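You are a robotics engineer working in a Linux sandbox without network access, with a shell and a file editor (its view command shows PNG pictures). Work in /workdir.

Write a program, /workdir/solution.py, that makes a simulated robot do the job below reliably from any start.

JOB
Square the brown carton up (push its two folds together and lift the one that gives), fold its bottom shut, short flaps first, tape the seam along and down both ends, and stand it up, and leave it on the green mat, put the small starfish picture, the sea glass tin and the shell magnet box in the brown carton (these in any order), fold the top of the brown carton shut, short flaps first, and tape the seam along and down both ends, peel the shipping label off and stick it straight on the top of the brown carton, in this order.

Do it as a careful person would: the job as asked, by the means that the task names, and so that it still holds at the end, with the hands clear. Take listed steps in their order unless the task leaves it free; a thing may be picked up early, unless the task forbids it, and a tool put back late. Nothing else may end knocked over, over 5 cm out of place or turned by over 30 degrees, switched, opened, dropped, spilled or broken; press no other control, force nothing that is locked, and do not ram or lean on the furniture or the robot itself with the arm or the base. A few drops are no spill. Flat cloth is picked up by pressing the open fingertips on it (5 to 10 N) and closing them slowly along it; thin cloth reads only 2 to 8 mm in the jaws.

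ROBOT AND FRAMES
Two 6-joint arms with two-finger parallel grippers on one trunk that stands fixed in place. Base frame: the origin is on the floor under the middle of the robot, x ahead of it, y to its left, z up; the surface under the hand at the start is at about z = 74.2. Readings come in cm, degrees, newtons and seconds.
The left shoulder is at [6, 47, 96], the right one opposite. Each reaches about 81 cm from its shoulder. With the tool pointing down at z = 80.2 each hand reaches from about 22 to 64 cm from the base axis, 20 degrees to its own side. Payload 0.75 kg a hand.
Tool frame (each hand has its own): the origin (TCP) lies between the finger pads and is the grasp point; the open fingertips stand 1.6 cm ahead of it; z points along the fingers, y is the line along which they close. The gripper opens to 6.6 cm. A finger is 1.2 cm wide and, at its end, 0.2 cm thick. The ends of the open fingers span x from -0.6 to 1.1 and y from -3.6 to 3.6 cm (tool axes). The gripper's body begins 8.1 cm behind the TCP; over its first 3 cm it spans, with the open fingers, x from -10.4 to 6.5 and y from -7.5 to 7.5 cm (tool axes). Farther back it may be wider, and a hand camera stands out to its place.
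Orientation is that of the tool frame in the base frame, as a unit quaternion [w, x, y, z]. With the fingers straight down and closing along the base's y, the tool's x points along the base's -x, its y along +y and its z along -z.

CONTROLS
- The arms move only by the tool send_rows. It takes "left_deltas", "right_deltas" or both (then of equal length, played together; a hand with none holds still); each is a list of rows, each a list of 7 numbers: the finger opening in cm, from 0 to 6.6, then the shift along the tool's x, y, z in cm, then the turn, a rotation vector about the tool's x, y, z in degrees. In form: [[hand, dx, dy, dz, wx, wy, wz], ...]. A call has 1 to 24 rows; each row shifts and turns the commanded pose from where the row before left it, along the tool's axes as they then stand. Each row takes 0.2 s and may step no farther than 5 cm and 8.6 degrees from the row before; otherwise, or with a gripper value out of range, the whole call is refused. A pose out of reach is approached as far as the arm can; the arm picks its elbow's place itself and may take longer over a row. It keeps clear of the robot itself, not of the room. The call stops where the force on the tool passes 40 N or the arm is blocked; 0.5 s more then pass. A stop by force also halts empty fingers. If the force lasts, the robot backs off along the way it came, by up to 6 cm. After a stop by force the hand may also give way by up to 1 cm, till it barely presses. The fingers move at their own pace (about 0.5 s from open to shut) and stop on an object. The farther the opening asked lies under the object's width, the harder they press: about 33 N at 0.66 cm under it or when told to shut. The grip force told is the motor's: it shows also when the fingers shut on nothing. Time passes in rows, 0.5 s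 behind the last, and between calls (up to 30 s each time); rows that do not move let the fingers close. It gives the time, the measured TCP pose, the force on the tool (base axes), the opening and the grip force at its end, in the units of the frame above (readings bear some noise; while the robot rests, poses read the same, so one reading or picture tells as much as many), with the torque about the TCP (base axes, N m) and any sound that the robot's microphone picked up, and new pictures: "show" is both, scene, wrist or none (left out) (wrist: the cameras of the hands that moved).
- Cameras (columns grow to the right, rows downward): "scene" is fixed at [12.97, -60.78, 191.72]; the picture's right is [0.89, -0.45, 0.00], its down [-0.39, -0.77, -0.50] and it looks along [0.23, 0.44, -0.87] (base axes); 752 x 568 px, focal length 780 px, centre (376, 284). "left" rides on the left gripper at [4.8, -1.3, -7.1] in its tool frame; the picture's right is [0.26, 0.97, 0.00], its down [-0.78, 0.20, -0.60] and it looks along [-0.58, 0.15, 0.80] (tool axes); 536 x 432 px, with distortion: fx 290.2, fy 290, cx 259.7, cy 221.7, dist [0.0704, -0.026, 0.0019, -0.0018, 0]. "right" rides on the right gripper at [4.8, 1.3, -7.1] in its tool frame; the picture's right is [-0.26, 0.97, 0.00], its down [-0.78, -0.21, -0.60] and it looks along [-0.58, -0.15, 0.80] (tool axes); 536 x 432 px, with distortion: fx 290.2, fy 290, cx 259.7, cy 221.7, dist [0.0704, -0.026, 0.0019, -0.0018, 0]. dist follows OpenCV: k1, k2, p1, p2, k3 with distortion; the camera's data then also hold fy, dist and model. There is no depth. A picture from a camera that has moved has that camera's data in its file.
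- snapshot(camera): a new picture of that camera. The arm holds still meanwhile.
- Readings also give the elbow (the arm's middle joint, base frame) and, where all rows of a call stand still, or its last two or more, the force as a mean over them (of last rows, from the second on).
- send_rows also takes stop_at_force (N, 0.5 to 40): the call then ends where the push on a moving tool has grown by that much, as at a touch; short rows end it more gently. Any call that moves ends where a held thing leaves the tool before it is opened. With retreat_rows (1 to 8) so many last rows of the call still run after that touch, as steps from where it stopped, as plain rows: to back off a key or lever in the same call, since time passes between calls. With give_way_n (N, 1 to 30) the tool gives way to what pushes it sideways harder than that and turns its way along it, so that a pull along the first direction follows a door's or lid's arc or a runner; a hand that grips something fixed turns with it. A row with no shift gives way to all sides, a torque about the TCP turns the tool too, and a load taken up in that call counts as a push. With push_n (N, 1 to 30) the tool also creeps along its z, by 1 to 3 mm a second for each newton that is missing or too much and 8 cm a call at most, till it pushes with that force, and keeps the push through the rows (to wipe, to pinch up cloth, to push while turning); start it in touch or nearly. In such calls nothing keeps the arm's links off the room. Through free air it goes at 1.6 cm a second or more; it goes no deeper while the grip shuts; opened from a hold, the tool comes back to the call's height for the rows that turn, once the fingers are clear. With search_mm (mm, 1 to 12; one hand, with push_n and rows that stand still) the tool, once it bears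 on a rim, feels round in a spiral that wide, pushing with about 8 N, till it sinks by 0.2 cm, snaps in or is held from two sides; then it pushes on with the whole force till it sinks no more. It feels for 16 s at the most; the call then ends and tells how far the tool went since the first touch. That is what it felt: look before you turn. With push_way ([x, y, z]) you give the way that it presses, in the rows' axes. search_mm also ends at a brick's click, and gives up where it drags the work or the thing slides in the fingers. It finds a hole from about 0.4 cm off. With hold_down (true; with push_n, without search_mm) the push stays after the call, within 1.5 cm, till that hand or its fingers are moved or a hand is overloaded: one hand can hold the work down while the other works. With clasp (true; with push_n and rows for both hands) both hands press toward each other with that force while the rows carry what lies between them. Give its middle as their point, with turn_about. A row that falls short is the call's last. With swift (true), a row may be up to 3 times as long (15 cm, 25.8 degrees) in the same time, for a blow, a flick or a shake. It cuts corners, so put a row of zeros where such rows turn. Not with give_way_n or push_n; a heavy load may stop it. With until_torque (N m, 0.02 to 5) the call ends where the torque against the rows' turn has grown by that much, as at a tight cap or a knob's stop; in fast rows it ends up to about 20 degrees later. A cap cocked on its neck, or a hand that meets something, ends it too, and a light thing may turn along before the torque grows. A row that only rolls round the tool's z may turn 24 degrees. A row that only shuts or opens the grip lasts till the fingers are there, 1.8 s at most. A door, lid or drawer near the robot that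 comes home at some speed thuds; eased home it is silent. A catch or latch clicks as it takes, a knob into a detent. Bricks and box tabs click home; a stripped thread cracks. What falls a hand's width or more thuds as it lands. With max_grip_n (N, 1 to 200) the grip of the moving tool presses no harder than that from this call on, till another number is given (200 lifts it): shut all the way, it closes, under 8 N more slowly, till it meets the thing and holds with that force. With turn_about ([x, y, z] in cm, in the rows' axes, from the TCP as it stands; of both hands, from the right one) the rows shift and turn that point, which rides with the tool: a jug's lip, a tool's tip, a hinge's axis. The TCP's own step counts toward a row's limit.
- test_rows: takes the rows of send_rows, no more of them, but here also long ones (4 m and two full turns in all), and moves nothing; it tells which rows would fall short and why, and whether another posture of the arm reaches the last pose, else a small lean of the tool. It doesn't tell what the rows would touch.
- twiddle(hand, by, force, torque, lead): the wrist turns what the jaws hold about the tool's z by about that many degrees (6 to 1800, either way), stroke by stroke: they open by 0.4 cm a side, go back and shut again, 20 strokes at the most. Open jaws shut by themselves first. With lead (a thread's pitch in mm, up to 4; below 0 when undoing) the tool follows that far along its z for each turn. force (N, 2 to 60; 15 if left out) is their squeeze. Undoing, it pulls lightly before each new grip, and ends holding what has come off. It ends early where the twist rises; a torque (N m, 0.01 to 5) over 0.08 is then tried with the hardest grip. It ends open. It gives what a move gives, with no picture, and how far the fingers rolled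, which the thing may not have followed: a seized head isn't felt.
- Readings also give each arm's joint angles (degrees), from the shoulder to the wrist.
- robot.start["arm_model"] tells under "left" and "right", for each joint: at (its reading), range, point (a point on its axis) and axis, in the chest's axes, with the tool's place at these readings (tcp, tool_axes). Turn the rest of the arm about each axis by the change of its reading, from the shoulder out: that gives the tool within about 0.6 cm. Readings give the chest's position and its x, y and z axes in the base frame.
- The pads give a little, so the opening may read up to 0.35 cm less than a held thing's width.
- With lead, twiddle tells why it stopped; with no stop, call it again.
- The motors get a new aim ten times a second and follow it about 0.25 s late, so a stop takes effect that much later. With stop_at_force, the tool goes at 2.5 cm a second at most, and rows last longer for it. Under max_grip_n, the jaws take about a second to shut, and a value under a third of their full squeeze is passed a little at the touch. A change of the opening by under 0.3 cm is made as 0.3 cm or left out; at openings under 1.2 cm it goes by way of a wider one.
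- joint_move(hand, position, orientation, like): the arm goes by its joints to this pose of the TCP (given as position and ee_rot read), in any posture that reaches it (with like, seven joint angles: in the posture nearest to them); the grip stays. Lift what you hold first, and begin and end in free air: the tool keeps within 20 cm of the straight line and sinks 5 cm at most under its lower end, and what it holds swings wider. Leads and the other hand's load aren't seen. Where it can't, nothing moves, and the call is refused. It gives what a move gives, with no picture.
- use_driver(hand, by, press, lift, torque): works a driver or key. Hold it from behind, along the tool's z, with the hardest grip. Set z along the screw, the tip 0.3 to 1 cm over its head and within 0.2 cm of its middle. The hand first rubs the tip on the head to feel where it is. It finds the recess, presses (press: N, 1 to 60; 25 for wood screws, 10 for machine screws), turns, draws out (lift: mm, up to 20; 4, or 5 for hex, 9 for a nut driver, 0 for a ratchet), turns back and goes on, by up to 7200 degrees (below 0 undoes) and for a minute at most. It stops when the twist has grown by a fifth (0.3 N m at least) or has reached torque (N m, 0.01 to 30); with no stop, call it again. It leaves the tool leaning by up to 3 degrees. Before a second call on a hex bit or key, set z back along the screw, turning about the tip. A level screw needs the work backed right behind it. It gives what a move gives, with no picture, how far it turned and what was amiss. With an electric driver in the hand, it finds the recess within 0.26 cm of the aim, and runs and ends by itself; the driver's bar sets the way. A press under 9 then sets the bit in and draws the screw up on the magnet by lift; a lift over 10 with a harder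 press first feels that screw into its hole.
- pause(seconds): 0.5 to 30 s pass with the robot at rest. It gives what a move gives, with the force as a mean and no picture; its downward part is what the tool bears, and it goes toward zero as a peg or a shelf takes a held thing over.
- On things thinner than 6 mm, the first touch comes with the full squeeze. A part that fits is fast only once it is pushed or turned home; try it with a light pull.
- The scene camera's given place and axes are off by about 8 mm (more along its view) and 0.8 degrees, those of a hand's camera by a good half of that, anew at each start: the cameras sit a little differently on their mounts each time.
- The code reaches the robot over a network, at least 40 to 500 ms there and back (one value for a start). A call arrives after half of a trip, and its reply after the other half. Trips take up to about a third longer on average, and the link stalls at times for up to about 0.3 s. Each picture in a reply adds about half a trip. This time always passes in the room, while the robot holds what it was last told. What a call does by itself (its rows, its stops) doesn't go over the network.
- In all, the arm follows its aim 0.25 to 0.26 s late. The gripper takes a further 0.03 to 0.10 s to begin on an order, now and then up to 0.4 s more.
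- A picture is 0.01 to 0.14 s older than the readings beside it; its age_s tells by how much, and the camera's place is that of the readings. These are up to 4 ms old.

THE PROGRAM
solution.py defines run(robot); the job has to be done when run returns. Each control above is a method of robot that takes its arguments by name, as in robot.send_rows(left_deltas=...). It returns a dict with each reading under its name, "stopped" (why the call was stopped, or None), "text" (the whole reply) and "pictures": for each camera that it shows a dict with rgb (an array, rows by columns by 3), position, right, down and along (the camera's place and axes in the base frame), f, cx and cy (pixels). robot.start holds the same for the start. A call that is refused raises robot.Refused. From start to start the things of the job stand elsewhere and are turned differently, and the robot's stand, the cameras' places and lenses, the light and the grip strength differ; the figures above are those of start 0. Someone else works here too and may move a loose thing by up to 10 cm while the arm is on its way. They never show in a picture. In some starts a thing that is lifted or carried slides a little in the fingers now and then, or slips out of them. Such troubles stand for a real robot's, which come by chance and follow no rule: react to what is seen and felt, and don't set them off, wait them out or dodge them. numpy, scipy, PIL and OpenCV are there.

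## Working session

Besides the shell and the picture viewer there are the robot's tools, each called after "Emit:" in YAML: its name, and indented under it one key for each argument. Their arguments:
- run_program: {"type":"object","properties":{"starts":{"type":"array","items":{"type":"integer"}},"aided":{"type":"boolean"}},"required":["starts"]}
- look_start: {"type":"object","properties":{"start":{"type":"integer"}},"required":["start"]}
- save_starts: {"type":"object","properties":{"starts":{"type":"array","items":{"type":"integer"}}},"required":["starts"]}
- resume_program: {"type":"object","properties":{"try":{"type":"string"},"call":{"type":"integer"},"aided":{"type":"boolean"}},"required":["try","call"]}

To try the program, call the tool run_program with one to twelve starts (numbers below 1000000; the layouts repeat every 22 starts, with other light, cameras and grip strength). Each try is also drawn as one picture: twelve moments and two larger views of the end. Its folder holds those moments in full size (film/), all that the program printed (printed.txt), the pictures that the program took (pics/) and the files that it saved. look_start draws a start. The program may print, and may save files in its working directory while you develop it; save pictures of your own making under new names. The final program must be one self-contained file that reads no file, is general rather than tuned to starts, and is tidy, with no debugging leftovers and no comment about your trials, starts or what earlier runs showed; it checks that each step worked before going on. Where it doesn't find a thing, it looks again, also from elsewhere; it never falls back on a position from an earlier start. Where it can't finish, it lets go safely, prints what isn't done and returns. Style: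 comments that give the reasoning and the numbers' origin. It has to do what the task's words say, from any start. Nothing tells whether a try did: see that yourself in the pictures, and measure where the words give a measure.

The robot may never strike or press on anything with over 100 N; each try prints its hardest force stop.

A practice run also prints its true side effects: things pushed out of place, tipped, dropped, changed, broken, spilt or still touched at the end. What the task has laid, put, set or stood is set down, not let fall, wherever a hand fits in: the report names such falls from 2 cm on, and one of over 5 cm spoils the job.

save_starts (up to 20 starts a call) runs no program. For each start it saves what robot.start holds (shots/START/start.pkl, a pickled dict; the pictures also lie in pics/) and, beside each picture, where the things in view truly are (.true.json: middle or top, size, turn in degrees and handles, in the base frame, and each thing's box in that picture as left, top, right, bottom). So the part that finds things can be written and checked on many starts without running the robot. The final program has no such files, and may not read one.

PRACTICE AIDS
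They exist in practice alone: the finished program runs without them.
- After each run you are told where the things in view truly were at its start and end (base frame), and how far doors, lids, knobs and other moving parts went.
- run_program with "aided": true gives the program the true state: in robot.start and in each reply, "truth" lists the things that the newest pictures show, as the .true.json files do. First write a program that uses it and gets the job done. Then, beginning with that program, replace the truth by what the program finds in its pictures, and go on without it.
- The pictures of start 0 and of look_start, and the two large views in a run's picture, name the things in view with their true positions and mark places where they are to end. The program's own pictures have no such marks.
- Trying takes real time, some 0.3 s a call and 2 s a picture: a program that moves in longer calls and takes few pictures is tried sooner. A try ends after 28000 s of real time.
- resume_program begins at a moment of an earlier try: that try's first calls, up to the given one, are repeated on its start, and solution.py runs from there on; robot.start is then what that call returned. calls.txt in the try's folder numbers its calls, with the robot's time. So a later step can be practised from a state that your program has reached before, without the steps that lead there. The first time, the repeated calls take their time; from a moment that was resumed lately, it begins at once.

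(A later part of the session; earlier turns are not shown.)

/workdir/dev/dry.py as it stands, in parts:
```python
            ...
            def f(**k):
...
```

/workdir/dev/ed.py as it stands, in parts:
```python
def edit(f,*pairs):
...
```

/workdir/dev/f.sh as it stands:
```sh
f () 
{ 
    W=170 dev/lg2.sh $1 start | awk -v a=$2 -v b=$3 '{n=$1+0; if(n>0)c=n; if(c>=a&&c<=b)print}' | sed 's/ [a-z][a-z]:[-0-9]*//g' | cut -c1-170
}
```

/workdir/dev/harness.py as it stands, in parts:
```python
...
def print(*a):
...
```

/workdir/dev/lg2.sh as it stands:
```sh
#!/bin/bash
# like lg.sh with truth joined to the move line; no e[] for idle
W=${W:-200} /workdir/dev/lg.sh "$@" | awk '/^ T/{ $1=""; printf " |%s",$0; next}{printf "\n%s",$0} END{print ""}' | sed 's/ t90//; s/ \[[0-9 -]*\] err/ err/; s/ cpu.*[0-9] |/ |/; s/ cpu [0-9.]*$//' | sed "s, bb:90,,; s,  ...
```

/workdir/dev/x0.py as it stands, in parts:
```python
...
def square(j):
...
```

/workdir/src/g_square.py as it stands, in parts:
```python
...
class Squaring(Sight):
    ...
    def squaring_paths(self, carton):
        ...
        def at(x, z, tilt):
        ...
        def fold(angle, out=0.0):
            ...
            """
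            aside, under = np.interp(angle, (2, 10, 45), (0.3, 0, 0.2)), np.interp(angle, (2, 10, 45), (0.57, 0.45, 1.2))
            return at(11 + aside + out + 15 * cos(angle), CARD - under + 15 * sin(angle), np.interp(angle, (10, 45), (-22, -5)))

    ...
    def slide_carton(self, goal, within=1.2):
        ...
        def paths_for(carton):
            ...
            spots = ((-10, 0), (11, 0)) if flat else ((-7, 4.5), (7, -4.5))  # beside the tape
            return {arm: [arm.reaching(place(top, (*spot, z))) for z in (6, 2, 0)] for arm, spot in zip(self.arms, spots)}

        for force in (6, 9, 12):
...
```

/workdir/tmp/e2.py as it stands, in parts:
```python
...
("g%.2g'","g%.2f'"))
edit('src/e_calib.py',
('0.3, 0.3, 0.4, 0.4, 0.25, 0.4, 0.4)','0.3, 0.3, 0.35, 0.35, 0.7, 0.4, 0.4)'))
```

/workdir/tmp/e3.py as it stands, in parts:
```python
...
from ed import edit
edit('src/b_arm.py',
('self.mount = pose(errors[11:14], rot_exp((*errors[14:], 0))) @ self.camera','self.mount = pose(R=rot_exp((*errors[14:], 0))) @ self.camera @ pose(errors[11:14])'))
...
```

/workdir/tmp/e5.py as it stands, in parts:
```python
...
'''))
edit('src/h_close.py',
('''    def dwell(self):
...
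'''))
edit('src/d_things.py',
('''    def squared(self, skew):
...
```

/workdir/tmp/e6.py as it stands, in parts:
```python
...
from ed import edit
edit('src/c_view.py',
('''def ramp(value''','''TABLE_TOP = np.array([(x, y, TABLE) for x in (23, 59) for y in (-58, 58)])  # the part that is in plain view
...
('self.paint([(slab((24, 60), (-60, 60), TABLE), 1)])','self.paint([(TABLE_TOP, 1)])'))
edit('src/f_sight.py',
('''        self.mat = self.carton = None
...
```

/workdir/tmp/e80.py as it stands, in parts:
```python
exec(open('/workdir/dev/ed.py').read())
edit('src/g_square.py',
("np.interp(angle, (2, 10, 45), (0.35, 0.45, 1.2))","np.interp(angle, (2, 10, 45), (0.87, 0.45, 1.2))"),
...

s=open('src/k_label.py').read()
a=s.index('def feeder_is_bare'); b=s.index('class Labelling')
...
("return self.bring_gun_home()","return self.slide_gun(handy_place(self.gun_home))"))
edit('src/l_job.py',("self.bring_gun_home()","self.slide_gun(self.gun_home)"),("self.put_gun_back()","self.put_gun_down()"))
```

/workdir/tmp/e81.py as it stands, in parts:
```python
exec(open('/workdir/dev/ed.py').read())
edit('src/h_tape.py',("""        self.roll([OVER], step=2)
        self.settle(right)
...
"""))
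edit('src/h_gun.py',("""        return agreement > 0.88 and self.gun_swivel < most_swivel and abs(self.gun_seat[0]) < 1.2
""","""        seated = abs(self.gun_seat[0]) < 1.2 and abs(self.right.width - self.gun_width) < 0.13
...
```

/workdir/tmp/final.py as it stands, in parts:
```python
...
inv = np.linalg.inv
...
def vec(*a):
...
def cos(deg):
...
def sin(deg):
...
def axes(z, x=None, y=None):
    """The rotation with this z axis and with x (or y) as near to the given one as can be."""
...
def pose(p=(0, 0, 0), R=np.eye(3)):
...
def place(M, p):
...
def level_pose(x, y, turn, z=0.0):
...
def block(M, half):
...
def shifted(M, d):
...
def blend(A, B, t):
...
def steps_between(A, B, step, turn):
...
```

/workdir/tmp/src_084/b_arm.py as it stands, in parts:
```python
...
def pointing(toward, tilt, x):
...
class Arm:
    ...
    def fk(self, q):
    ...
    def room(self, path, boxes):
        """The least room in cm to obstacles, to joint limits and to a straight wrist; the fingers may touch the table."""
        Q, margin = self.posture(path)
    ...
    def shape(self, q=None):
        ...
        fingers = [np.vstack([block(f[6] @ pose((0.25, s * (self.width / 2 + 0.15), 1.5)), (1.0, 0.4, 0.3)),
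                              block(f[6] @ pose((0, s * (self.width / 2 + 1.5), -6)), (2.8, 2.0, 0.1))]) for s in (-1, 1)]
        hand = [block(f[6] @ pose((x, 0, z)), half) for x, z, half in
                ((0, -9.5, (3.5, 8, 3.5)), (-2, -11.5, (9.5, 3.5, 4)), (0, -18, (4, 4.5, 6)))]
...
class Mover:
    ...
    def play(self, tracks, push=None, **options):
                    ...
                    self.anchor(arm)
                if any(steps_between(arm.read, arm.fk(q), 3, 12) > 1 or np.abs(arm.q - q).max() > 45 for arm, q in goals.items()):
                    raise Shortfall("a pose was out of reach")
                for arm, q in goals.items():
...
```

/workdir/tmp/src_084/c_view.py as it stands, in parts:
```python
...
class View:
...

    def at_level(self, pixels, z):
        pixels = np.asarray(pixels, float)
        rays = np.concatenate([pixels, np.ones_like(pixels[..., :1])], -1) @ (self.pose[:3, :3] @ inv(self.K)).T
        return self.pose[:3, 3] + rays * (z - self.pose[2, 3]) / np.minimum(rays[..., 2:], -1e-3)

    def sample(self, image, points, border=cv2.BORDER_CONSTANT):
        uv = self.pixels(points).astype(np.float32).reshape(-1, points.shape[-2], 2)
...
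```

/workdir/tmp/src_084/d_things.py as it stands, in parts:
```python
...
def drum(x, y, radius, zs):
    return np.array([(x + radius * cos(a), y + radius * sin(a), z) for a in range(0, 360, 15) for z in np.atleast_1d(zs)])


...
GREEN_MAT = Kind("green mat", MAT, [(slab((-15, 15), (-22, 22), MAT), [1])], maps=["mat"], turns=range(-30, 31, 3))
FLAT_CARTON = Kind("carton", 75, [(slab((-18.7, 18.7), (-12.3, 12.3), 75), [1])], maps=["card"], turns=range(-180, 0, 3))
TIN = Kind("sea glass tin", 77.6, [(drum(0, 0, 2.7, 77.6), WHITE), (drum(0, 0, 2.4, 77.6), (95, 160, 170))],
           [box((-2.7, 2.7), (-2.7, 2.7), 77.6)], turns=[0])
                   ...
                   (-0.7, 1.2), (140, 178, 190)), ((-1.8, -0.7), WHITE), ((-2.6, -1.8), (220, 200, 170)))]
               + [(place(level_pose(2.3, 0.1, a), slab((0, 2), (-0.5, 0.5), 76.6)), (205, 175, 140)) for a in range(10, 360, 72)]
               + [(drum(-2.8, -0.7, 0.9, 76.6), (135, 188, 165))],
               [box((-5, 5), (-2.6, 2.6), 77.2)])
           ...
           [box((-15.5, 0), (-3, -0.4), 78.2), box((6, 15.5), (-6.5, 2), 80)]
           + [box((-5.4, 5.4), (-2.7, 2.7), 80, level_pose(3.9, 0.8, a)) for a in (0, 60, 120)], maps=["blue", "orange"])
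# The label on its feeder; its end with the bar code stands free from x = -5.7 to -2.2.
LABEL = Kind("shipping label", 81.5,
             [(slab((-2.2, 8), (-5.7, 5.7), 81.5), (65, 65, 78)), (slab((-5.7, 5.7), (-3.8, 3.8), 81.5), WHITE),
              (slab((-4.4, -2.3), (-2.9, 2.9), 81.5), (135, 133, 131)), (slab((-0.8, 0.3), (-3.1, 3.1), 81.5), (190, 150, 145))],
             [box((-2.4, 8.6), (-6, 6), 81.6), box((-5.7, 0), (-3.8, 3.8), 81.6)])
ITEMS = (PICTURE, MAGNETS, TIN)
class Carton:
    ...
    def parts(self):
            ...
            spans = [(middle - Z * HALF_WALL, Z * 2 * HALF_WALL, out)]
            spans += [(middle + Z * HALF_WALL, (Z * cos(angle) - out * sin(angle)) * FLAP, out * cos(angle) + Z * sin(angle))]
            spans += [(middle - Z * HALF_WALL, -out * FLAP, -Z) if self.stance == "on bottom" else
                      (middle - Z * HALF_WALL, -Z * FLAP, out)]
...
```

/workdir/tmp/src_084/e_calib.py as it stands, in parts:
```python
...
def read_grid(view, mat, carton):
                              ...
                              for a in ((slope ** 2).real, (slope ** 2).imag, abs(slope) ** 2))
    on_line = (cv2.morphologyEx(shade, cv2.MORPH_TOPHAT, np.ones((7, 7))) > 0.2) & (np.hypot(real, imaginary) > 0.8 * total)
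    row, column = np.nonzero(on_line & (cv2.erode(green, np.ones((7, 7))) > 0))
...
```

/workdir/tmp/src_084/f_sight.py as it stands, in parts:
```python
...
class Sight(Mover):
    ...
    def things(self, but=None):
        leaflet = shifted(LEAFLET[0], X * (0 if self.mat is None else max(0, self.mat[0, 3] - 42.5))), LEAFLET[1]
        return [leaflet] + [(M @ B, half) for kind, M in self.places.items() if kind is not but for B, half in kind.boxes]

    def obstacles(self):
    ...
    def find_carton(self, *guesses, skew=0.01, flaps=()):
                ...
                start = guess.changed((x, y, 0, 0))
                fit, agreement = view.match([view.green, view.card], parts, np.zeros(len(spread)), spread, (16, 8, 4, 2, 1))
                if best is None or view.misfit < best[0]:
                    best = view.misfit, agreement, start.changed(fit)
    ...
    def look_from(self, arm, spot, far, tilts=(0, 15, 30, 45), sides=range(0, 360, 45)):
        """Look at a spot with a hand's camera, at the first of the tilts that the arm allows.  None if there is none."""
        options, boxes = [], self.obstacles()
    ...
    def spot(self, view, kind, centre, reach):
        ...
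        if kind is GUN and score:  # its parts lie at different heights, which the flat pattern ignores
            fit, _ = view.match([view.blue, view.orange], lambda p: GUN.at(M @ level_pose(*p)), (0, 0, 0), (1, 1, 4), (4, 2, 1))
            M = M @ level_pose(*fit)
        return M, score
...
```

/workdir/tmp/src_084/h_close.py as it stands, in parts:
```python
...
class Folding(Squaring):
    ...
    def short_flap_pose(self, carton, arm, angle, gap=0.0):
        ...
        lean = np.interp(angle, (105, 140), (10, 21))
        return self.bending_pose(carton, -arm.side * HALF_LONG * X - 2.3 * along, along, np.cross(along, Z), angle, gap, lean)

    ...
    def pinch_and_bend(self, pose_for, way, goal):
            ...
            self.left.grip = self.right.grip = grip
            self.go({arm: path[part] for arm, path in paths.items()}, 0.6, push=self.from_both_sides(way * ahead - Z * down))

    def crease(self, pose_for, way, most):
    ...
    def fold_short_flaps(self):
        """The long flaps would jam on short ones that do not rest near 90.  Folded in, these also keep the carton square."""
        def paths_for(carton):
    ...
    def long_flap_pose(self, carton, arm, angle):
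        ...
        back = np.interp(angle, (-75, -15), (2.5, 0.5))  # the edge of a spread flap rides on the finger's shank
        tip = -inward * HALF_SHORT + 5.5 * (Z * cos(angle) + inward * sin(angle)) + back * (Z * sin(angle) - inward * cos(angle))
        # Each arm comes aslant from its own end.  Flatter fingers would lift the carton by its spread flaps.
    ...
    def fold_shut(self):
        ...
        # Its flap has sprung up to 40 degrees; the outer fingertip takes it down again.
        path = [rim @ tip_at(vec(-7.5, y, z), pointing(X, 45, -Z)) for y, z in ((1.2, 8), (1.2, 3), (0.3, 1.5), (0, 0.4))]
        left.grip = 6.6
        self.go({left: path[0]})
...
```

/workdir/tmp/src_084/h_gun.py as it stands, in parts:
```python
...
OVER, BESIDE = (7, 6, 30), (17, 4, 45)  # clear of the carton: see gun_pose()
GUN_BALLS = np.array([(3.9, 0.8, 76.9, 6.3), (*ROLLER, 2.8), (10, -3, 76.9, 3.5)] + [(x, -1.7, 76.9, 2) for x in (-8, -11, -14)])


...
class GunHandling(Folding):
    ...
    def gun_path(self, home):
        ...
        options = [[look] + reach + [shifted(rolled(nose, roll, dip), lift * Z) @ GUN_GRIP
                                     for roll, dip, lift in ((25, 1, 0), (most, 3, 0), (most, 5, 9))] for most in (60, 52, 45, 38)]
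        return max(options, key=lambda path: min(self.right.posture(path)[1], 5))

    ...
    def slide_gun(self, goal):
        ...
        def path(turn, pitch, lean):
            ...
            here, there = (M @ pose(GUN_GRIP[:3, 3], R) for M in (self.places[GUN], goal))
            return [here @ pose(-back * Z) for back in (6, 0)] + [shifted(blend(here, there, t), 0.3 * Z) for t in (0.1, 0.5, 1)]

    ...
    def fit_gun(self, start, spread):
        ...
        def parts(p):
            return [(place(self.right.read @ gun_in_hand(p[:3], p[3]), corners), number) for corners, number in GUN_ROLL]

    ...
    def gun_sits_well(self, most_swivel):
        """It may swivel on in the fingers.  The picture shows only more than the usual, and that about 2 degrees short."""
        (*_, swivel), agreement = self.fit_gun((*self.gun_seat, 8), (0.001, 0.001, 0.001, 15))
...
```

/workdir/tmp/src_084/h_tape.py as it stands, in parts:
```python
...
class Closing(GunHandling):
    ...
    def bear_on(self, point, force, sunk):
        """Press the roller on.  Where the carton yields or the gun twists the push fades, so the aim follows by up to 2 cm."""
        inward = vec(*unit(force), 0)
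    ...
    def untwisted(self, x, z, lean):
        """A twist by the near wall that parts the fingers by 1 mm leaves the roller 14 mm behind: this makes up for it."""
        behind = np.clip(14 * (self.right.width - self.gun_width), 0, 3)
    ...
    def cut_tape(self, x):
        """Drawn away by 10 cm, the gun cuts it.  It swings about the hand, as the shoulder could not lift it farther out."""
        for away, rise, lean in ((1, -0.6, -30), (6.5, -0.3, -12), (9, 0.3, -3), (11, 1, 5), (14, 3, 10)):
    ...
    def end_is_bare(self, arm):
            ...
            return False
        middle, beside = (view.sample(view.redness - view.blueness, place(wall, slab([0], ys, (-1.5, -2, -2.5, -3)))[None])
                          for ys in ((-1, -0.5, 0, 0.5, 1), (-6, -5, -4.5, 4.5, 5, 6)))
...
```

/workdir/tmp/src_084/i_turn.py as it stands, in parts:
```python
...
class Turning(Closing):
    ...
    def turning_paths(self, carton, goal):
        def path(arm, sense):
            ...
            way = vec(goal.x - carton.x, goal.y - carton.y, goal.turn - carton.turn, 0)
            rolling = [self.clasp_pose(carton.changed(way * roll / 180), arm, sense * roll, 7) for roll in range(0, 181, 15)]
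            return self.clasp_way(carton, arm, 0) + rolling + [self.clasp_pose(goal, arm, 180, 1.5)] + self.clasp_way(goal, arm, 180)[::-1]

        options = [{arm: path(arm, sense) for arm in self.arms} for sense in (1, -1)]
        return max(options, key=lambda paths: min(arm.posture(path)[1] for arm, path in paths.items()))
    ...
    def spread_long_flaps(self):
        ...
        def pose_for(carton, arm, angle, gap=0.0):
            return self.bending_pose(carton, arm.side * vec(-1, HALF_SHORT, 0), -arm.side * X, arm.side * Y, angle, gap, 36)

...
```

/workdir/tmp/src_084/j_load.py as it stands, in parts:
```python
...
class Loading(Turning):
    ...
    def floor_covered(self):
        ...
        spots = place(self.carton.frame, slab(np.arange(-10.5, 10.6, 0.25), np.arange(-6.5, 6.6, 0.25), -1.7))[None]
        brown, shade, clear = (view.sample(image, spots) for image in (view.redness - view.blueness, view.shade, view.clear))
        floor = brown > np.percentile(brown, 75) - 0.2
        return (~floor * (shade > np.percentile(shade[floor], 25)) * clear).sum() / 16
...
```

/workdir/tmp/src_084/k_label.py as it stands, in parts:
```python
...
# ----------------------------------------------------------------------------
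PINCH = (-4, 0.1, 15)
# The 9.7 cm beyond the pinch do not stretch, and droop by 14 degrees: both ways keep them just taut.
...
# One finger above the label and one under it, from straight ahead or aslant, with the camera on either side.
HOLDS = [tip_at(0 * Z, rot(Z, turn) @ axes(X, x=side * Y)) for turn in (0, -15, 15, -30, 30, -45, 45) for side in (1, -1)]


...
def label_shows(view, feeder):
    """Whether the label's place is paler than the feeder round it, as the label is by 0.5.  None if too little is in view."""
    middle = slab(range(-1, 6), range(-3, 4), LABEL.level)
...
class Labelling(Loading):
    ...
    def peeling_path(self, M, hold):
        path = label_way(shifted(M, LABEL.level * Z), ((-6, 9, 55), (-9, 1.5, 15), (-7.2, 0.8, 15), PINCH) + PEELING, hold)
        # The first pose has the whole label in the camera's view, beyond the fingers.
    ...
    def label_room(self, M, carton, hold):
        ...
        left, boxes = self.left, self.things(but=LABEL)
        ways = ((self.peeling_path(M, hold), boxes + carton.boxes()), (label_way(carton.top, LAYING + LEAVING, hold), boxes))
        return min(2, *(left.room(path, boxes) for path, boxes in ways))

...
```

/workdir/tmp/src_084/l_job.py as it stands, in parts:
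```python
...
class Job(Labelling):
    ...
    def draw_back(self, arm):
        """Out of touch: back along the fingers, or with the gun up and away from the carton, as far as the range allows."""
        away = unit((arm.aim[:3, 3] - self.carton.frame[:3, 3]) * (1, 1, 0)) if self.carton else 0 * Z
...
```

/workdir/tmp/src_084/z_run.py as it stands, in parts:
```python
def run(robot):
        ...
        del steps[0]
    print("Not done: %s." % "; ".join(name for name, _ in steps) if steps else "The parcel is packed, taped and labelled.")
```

```bash
cd /workdir; . dev/f.sh; sed -n 330,386p runs/084_start77/log.txt | cut -c1-200; grep -n "at_level" dev/*.py | head
```

```text
    T bb:90 bt:-3 fb:90 lb:91 lw:89 rb:91 C[35.6, -12.8, 86.6] y-49 t90 G[2.4 -0.1 0.2] tw-1,5
465  r[42.  -7.3 95. ] e[0.2 0.4 2.2] F[ 4 -1  7] g2.18
    T bb:90 bt:-3 fb:90 lb:91 lw:89 rb:91 C[35.6, -12.8, 86.6] y-49 t90 G[2.6 -0.1 0.2] tw-0,5
466  l[37.5 -1.8 92.8] e[ 0.1 -0.3  0.2] F[ 0  1 -2] g6.59
    T bb:90 bt:-3 fb:90 lb:91 lw:89 rb:91 C[35.7, -12.7, 86.6] y-49 t90 G[2.6 -0.1 0.2] tw-1,4
467  l[35.1  1.4 98.7] e[ 0.3 -0.2  0.1] F[ 1 -3  0] g6.59
    T bb:90 fb:90 lb:91 lw:89 rb:91 C[35.7, -12.7, 86.6] y-49 t90 G[2.6 -0.1 0.2] tw-1,4
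468  l[46.3 -4.1 95.3] e[ 0.4 -0.  -0.1] F[-5  6 -1] g2.11
    T bb:90 bt:-2 fb:90 lb:91 lw:89 rb:91 C[35.7, -12.7, 86.6] y-49 t90 G[2.6 -0.1 0.2] tw-1,4
471  l[45.9 -4.2 92.6] e[-0.1 -0.2  0.8] F[ 1 -2  1] g0.00
    T bb:90 bt:-2 fb:90 lb:91 lw:89 rb:91 C[35.7, -12.7, 86.6] y-49 t90 G[2.6 -0.2 0.3] tw-1,5
472  l[45.9 -4.  92.1] e[-0.  -0.   0.3] F[ 3 -1 16] g0.00
   carton [41.8 -7.6] turn -48.9 skew 90 [90 90 90 90] err [0.2 0.3] turn 0.4 skew 1 agree 0.98 misfit 3367 cpu 1.0
    T bb:90 bt:-2 fb:90 lb:91 lw:89 rb:91 C[35.7, -12.7, 86.6] y-49 t90 G[2.7 -0.2 0.3] tw-1,4
475  r[41.5 -7.5 95. ] e[-0.3  0.1 -0.1] F[1 0 0] g2.18
    T bb:90 bt:-2 fb:90 lb:91 lw:89 rb:91 C[35.7, -12.7, 86.6] y-49 t90 G[2.6 -0.1 -0.1] tw-1,2
476 !! heard: rip, rip
476  r[37.6 -3.5 95. ] e[-0.9  0.3  0. ] F[-2 -3 -2] g2.18
    T bb:90 fb:90 lb:91 lw:89 rb:91 C[35.8, -12.6, 86.6] y-49 t90 G[2.6 -0.3 -0.1] tw-2,2
477  r[37.7 -3.5 95. ] e[-0.8  0.3  0. ] F[-2  0  0] g2.18
    T bb:90 fb:90 lb:91 lw:89 rb:91 C[35.9, -12.6, 86.6] y-49 t90 G[2.6 -0.2 -0.1] tw-2,2
478 !! heard: rip, rip
478  r[35.6 -0.4 95.1] e[-0.1  0.2  0.5] F[ 0 -3  4] g2.18
    T bb:90 fb:90 lb:91 lw:89 rb:91 C[35.9, -12.5, 86.6] y-49 t90 G[2.4 -0.2 0.2] tw-0,4
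479  r[33.4  1.4 94.6] e[-1.3  0.8 -0.4] F[ 0 -2  0] g2.18
    T bb:90 fb:90 lb:90 lw:89 rb:91 C[35.9, -12.5, 86.6] y-49 t90 G[2.5 -0.0 0.1] tw0,4
480  r[32.3  2.5 93.3] e[-1.4  0.9 -1.3] F[-1 -3 -4] g2.18
    T bb:90 fb:90 lb:90 lw:89 rb:90 C[36.0, -12.5, 86.6] y-49 t90 G[2.5 -0.0 0.1] tw0,3
481  r[32.3  3.4 92. ] e[-0.9  1.1  0.6] F[-4  0  1] g2.18
    T bb:90 fb:90 lb:90 lw:89 rb:90 C[36.0, -12.4, 86.6] y-49 t90 G[2.5 -0.1 0.3] tw-0,5
482  r[32.2  3.5 91.5] e[-0.6  0.7  0.7] F[-3  0  0] g2.18
    T bb:90 fb:90 lb:90 lw:89 rb:90 C[36.0, -12.5, 86.6] y-49 t90 G[2.4 -0.0 0.3] tw0,5
486  r[33.2  2.3 90.9] e[-0.1  0.1  0.1] F[-6 10  2] g2.18
    T bb:90 fb:90 lb:90 lw:89 rb:90 C[37.6, -14.0, 86.6] y-46 t90 G[2.3 0.2 0.4] tw2,6
487  r[33.1  2.3 91. ] e[-0.4  0.4  0.2] F[-6 11  3] g2.18
    T bb:90 fb:90 lb:90 lw:89 rb:90 C[37.5, -14.0, 86.6] y-46 t90 G[2.3 0.1 0.3] tw2,6
488  r[33.7  1.9 90.9] e[-0.   0.3  0.1] F[-5  9  2] g2.18
    T bb:90 fb:90 lb:90 lw:89 rb:90 C[38.1, -14.5, 86.6] y-45 t90 G[2.3 0.2 0.5] tw2,7
489  r[33.7  1.9 90.9] e[-0.3  0.5  0.1] F[-7 11  3] g2.18
    T bb:90 fb:90 lb:90 lw:89 rb:90 C[38.1, -14.5, 86.6] y-45 t90 G[2.3 0.2 0.4] tw2,7
490  r[34.2  1.3 90.8] e[0.  0.2 0. ] F[-5 10  2] g2.18
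    T bb:90 fb:90 lb:90 lw:89 rb:90 C[38.7, -15.1, 86.6] y-44 t90 G[2.2 0.2 0.4] tw2,7
491  r[34.2  1.3 90.9] e[-0.3  0.5  0.1] F[-6 10  2] g2.18
    T bb:90 fb:90 lb:90 lw:89 rb:90 C[38.7, -15.1, 86.6] y-44 t90 G[2.3 0.2 0.5] tw2,8
492  r[34.5  0.9 90.9] e[-0.2  0.3  0.1] F[-5 11  2] g2.18
    T bb:90 fb:90 lb:90 lw:89 rb:90 C[39.2, -15.6, 86.6] y-43 t90 G[2.3 0.2 0.4] tw2,7
493  r[34.8  0.6 90.8] e[-0.1  0.3  0. ] F[-6 10  2] g2.18
    T bb:90 fb:90 lb:90 lw:89 rb:90 C[39.6, -15.9, 86.6] y-42 t90 G[2.3 0.2 0.5] tw2,8
494  r[34.9  0.5 90.9] e[-0.3  0.4  0.1] F[-7 11  2] g2.18
    T bb:90 fb:90 lb:90 lw:89 rb:90 C[39.6, -15.9, 86.6] y-42 t90 G[2.2 0.1 0.4] tw2,7
495  r[35.3  0.1 90.9] e[-0.1  0.3  0.1] F[-6 10  2] g2.18
    T bb:90 fb:90 lb:90 lw:89 rb:90 C[40.2, -16.4, 86.6] y-42 t90 G[2.3 0.1 0.5] tw2,8
TROUBLE close_end _tape tape_up tape_seam tape_far_end find_wall Trouble the roller did not meet the carton
497  l[45.7 -4.3 92.1] e[-0.3 -0.2  0.3] F[ 0  0 17] g0.00
498  r[33.   2.6 95.7] e[-0.2  0.1 -1.5] F[ 0  0 -6] g2.18
    T bb:90 fb:90 lb:90 lw:89 rb:90 C[40.2, -16.4, 86.6] y-42 t90 G[2.3 0.1 0.5] tw1,8
499 !! heard: snap
```

```bash
cd /workdir; cp -r src tmp/src_pre_tidy; cat dev/ed.py; cat > tmp/tidy.py <<'E'
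import sys; sys.path.insert(0,'dev')
from ed import edit
edit('src/b_arm.py',
('''        """The least room in cm to obstacles, to joint limits and to a straight wrist; the fingers may touch the table."""''',
 '''        """The least room in cm to obstacles, joint limits and a straight wrist; the fingers may touch the table."""'''),
('''                              block(f[6] @ pose((0, s * (self.width / 2 + 1.5), -6)), (2.8, 2.0, 0.1))]) for s in (-1, 1)]''',
 '''                              block(f[6] @ pose((0, s * (self.width / 2 + 1.5), -6)), (2.8, 2.0, 0.1))])
                   for s in (-1, 1)]'''),
('''                if any(steps_between(arm.read, arm.fk(q), 3, 12) > 1 or np.abs(arm.q - q).max() > 45 for arm, q in goals.items()):''',
 '''                if any(steps_between(arm.read, arm.fk(q), 3, 12) > 1 or np.abs(arm.q - q).max() > 45
                       for arm, q in goals.items()):'''))
edit('src/c_view.py',
('''    def at_level(self, pixels, z):
        pixels = np.asarray(pixels, float)
        rays = np.concatenate([pixels, np.ones_like(pixels[..., :1])], -1) @ (self.pose[:3, :3] @ inv(self.K)).T
        return self.pose[:3, 3] + rays * (z - self.pose[2, 3]) / np.minimum(rays[..., 2:], -1e-3)

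''',''))
edit('src/d_things.py',
('''    return np.array([(x + radius * cos(a), y + radius * sin(a), z) for a in range(0, 360, 15) for z in np.atleast_1d(zs)])''',
 '''    return np.array([(x + radius * cos(a), y + radius * sin(a), z)
                     for a in range(0, 360, 15) for z in np.atleast_1d(zs)])'''),
('''FLAT_CARTON = Kind("carton", 75, [(slab((-18.7, 18.7), (-12.3, 12.3), 75), [1])], maps=["card"], turns=range(-180, 0, 3))''',
 '''FLAT_CARTON = Kind("carton", 75, [(slab((-18.7, 18.7), (-12.3, 12.3), 75), [1])],
                   maps=["card"], turns=range(-180, 0, 3))'''),
('''               + [(place(level_pose(2.3, 0.1, a), slab((0, 2), (-0.5, 0.5), 76.6)), (205, 175, 140)) for a in range(10, 360, 72)]''',
 '''               + [(place(level_pose(2.3, 0.1, a), slab((0, 2), (-0.5, 0.5), 76.6)), (205, 175, 140))
                  for a in range(10, 360, 72)]'''),
('''for a in (0, 60, 120)], maps=["blue", "orange"])''','''for a in (0, 60, 120)],
           maps=["blue", "orange"])'''),
('''(135, 133, 131)), (slab((-0.8, 0.3)''','''(135, 133, 131)),
              (slab((-0.8, 0.3)'''),
('''            spans += [(middle + Z * HALF_WALL, (Z * cos(angle) - out * sin(angle)) * FLAP, out * cos(angle) + Z * sin(angle))]''',
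 '''            spans += [(middle + Z * HALF_WALL, (Z * cos(angle) - out * sin(angle)) * FLAP,
                       out * cos(angle) + Z * sin(angle))]'''))
edit('src/e_calib.py',
('''    on_line = (cv2.morphologyEx(shade, cv2.MORPH_TOPHAT, np.ones((7, 7))) > 0.2) & (np.hypot(real, imaginary) > 0.8 * total)''',
 '''    pale = cv2.morphologyEx(shade, cv2.MORPH_TOPHAT, np.ones((7, 7))) > 0.2
    on_line = pale & (np.hypot(real, imaginary) > 0.8 * total)'''))
edit('src/f_sight.py',
('''        return [leaflet] + [(M @ B, half) for kind, M in self.places.items() if kind is not but for B, half in kind.boxes]''',
 '''        return [leaflet] + [(M @ B, half) for kind, M in self.places.items() if kind is not but
                            for B, half in kind.boxes]'''),
('''                fit, agreement = view.match([view.green, view.card], parts, np.zeros(len(spread)), spread, (16, 8, 4, 2, 1))''',
 '''                fit, agreement = view.match([view.green, view.card], parts, np.zeros(len(spread)), spread,
                                            (16, 8, 4, 2, 1))'''),
('''"""Look at a spot with a hand's camera, at the first of the tilts that the arm allows.  None if there is none."""''',
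 '''"""Look at a spot with a hand's camera, at the first of the tilts that the arm allows.  None if none is."""'''),
('''            fit, _ = view.match([view.blue, view.orange], lambda p: GUN.at(M @ level_pose(*p)), (0, 0, 0), (1, 1, 4), (4, 2, 1))''',
 '''            fit, _ = view.match([view.blue, view.orange], lambda p: GUN.at(M @ level_pose(*p)),
                                (0, 0, 0), (1, 1, 4), (4, 2, 1))'''))
edit('src/g_square.py',
('''            aside, under = np.interp(angle, (2, 10, 45), (0.3, 0, 0.2)), np.interp(angle, (2, 10, 45), (0.57, 0.45, 1.2))
            return at(11 + aside + out + 15 * cos(angle), CARD - under + 15 * sin(angle), np.interp(angle, (10, 45), (-22, -5)))''',
 '''            aside = np.interp(angle, (2, 10, 45), (0.3, 0, 0.2))
            under = np.interp(angle, (2, 10, 45), (0.57, 0.45, 1.2))
            tilt = np.interp(angle, (10, 45), (-22, -5))
            return at(11 + aside + out + 15 * cos(angle), CARD - under + 15 * sin(angle), tilt)'''),
('''for z in (6, 2, 0)] for arm, spot in zip(self.arms, spots)}''','''for z in (6, 2, 0)]
                    for arm, spot in zip(self.arms, spots)}'''))
edit('src/h_close.py',
('''        return self.bending_pose(carton, -arm.side * HALF_LONG * X - 2.3 * along, along, np.cross(along, Z), angle, gap, lean)''',
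 '''        hinge = -arm.side * HALF_LONG * X - 2.3 * along
        return self.bending_pose(carton, hinge, along, np.cross(along, Z), angle, gap, lean)'''),
('''0.6, push=self.from_both_sides(way * ahead - Z * down))''','''0.6,
                    push=self.from_both_sides(way * ahead - Z * down))'''),
('''"""The long flaps would jam on short ones that do not rest near 90.  Folded in, these also keep the carton square."""''',
 '''"""The long flaps would jam on short ones that do not rest near 90; there, these also keep the carton square."""'''),
('''        tip = -inward * HALF_SHORT + 5.5 * (Z * cos(angle) + inward * sin(angle)) + back * (Z * sin(angle) - inward * cos(angle))''',
 '''        up, out = Z * cos(angle) + inward * sin(angle), Z * sin(angle) - inward * cos(angle)
        tip = -inward * HALF_SHORT + 5.5 * up + back * out'''),
('''pointing(X, 45, -Z)) for y, z in ((1.2, 8)''','''pointing(X, 45, -Z))
                for y, z in ((1.2, 8)'''))
edit('src/h_gun.py',
('''(10, -3, 76.9, 3.5)] + [(x''','''(10, -3, 76.9, 3.5)]
                     + [(x'''),
('''(most, 5, 9))] for most in (60, 52, 45, 38)]''','''(most, 5, 9))]
                   for most in (60, 52, 45, 38)]'''),
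('''            return [here @ pose(-back * Z) for back in (6, 0)] + [shifted(blend(here, there, t), 0.3 * Z) for t in (0.1, 0.5, 1)]''',
 '''            reach = [here @ pose(-back * Z) for back in (6, 0)]
            return reach + [shifted(blend(here, there, t), 0.3 * Z) for t in (0.1, 0.5, 1)]'''),
('''            return [(place(self.right.read @ gun_in_hand(p[:3], p[3]), corners), number) for corners, number in GUN_ROLL]''',
 '''            gun = self.right.read @ gun_in_hand(p[:3], p[3])
            return [(place(gun, corners), number) for corners, number in GUN_ROLL]'''),
('''"""It may swivel on in the fingers.  The picture shows only more than the usual, and that about 2 degrees short."""''',
 '''"""It may swivel on in the fingers.  The picture shows only more than the usual, and that 2 degrees short."""'''))
edit('src/h_tape.py',
('''"""Press the roller on.  Where the carton yields or the gun twists the push fades, so the aim follows by up to 2 cm."""''',
 '''"""Press the roller on.  Where carton or gun yield the push fades, so the aim follows by up to 2 cm."""'''),
('''"""A twist by the near wall that parts the fingers by 1 mm leaves the roller 14 mm behind: this makes up for it."""''',
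 '''"""Make up for a twist by the near wall: one that parts the fingers by 1 mm leaves the roller 14 mm behind."""'''),
('''"""Drawn away by 10 cm, the gun cuts it.  It swings about the hand, as the shoulder could not lift it farther out."""''',
 '''"""Drawn away by 10 cm, the gun cuts it.  It swings about the hand: farther out, the shoulder would give."""'''),
('''        middle, beside = (view.sample(view.redness - view.blueness, place(wall, slab([0], ys, (-1.5, -2, -2.5, -3)))[None])''',
 '''        brown = view.redness - view.blueness
        middle, beside = (view.sample(brown, place(wall, slab([0], ys, (-1.5, -2, -2.5, -3)))[None])'''))
edit('src/i_turn.py',
('''sense * roll, 7) for roll in range(0, 181, 15)]
            return self.clasp_way(carton, arm, 0) + rolling + [self.clasp_pose(goal, arm, 180, 1.5)] + self.clasp_way(goal, arm, 180)[::-1]''',
 '''sense * roll, 7)
                       for roll in range(0, 181, 15)]
            setting_down = [self.clasp_pose(goal, arm, 180, 1.5)] + self.clasp_way(goal, arm, 180)[::-1]
            return self.clasp_way(carton, arm, 0) + rolling + setting_down'''),
('''            return self.bending_pose(carton, arm.side * vec(-1, HALF_SHORT, 0), -arm.side * X, arm.side * Y, angle, gap, 36)''',
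 '''            hinge = arm.side * vec(-1, HALF_SHORT, 0)
            return self.bending_pose(carton, hinge, -arm.side * X, arm.side * Y, angle, gap, 36)'''))
edit('src/j_load.py',
('''(view.sample(image, spots) for image in (view.redness - view.blueness, view.shade, view.clear))''',
 '''(view.sample(image, spots)
                               for image in (view.redness - view.blueness, view.shade, view.clear))'''))
edit('src/k_label.py',
('''axes(X, x=side * Y)) for turn in''','''axes(X, x=side * Y))
         for turn in'''),
('''"""Whether the label's place is paler than the feeder round it, as the label is by 0.5.  None if too little is in view."""''',
 '''"""Whether the label's place is paler than the feeder round it (the label is by 0.5).  None if it is hidden."""'''),
('''        path = label_way(shifted(M, LABEL.level * Z), ((-6, 9, 55), (-9, 1.5, 15), (-7.2, 0.8, 15), PINCH) + PEELING, hold)''',
 '''        path = label_way(shifted(M, LABEL.level * Z), COMING + (PINCH,) + PEELING, hold)'''),
('''PINCH = (-4, 0.1, 15)''','''COMING, PINCH = ((-6, 9, 55), (-9, 1.5, 15), (-7.2, 0.8, 15)), (-4, 0.1, 15)'''),
('''boxes + carton.boxes()), (label_way''','''boxes + carton.boxes()),
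                (label_way'''))
edit('src/l_job.py',
('''"""Out of touch: back along the fingers, or with the gun up and away from the carton, as far as the range allows."""''',
 '''"""Out of touch, as far as the range allows: back along the fingers, or with the gun up and off the carton."""'''))
edit('src/z_run.py',
('''    print("Not done: %s." % "; ".join(name for name, _ in steps) if steps else "The parcel is packed, taped and labelled.")''',
 '''    if steps:
        print("Not done: %s." % "; ".join(name for name, _ in steps))
    else:
        print("The parcel is packed, taped and labelled.")'''))
E
python3 tmp/tidy.py; awk 'length>120{print FILENAME":"FNR": "$0}' src/*.py; grep -n "at_level" dev/*.py tmp/*.py | head -3; dev/set.sh None None False; D=2 C=-3 dev/dr.sh 1 8 2>&1 | tail -8
```

```text
def edit(f,*pairs):
    s=open(f).read()
    for a,b in pairs:
        assert s.count(a)==1,(f,a,s.count(a)); s=s.replace(a,b)
    open(f,'w').write(s)
tmp/final.py:601:    def at_level(self, pixels, z):
tmp/solution.py:601:    def at_level(self, pixels, z):
tmp/tidy.py:13:('''    def at_level(self, pixels, z):
8 17s cpu == end call 514 t 1174 tw 3 3 4 2 1 7 2 2 square_up.go.l:2/2.2/s69 square_up.press.l:5/3.9/s69 fold_shut.fold_short_f.l:8/11.5/s47 turn_over.go.l:8/1.0/s47 turn_over.press.l:8/2.2/s68
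1 17s cpu == end call 478 t 1114 tw 3 4 4 1 0 7 2 2 turn_over.go.r:6/1.5/s57 turn_over.press.r:6/2.2/s75
```

```bash
cd /workdir; cat src/[a-z]_*.py > solution.py; cp -r src tmp/src_085; python3 -c "import solution; print('ok')"; grep -n "open(\|truth\|pickle\|np.load" solution.py; wc solution.py
```

```text
ok
  2307  15048 118322 solution.py
```

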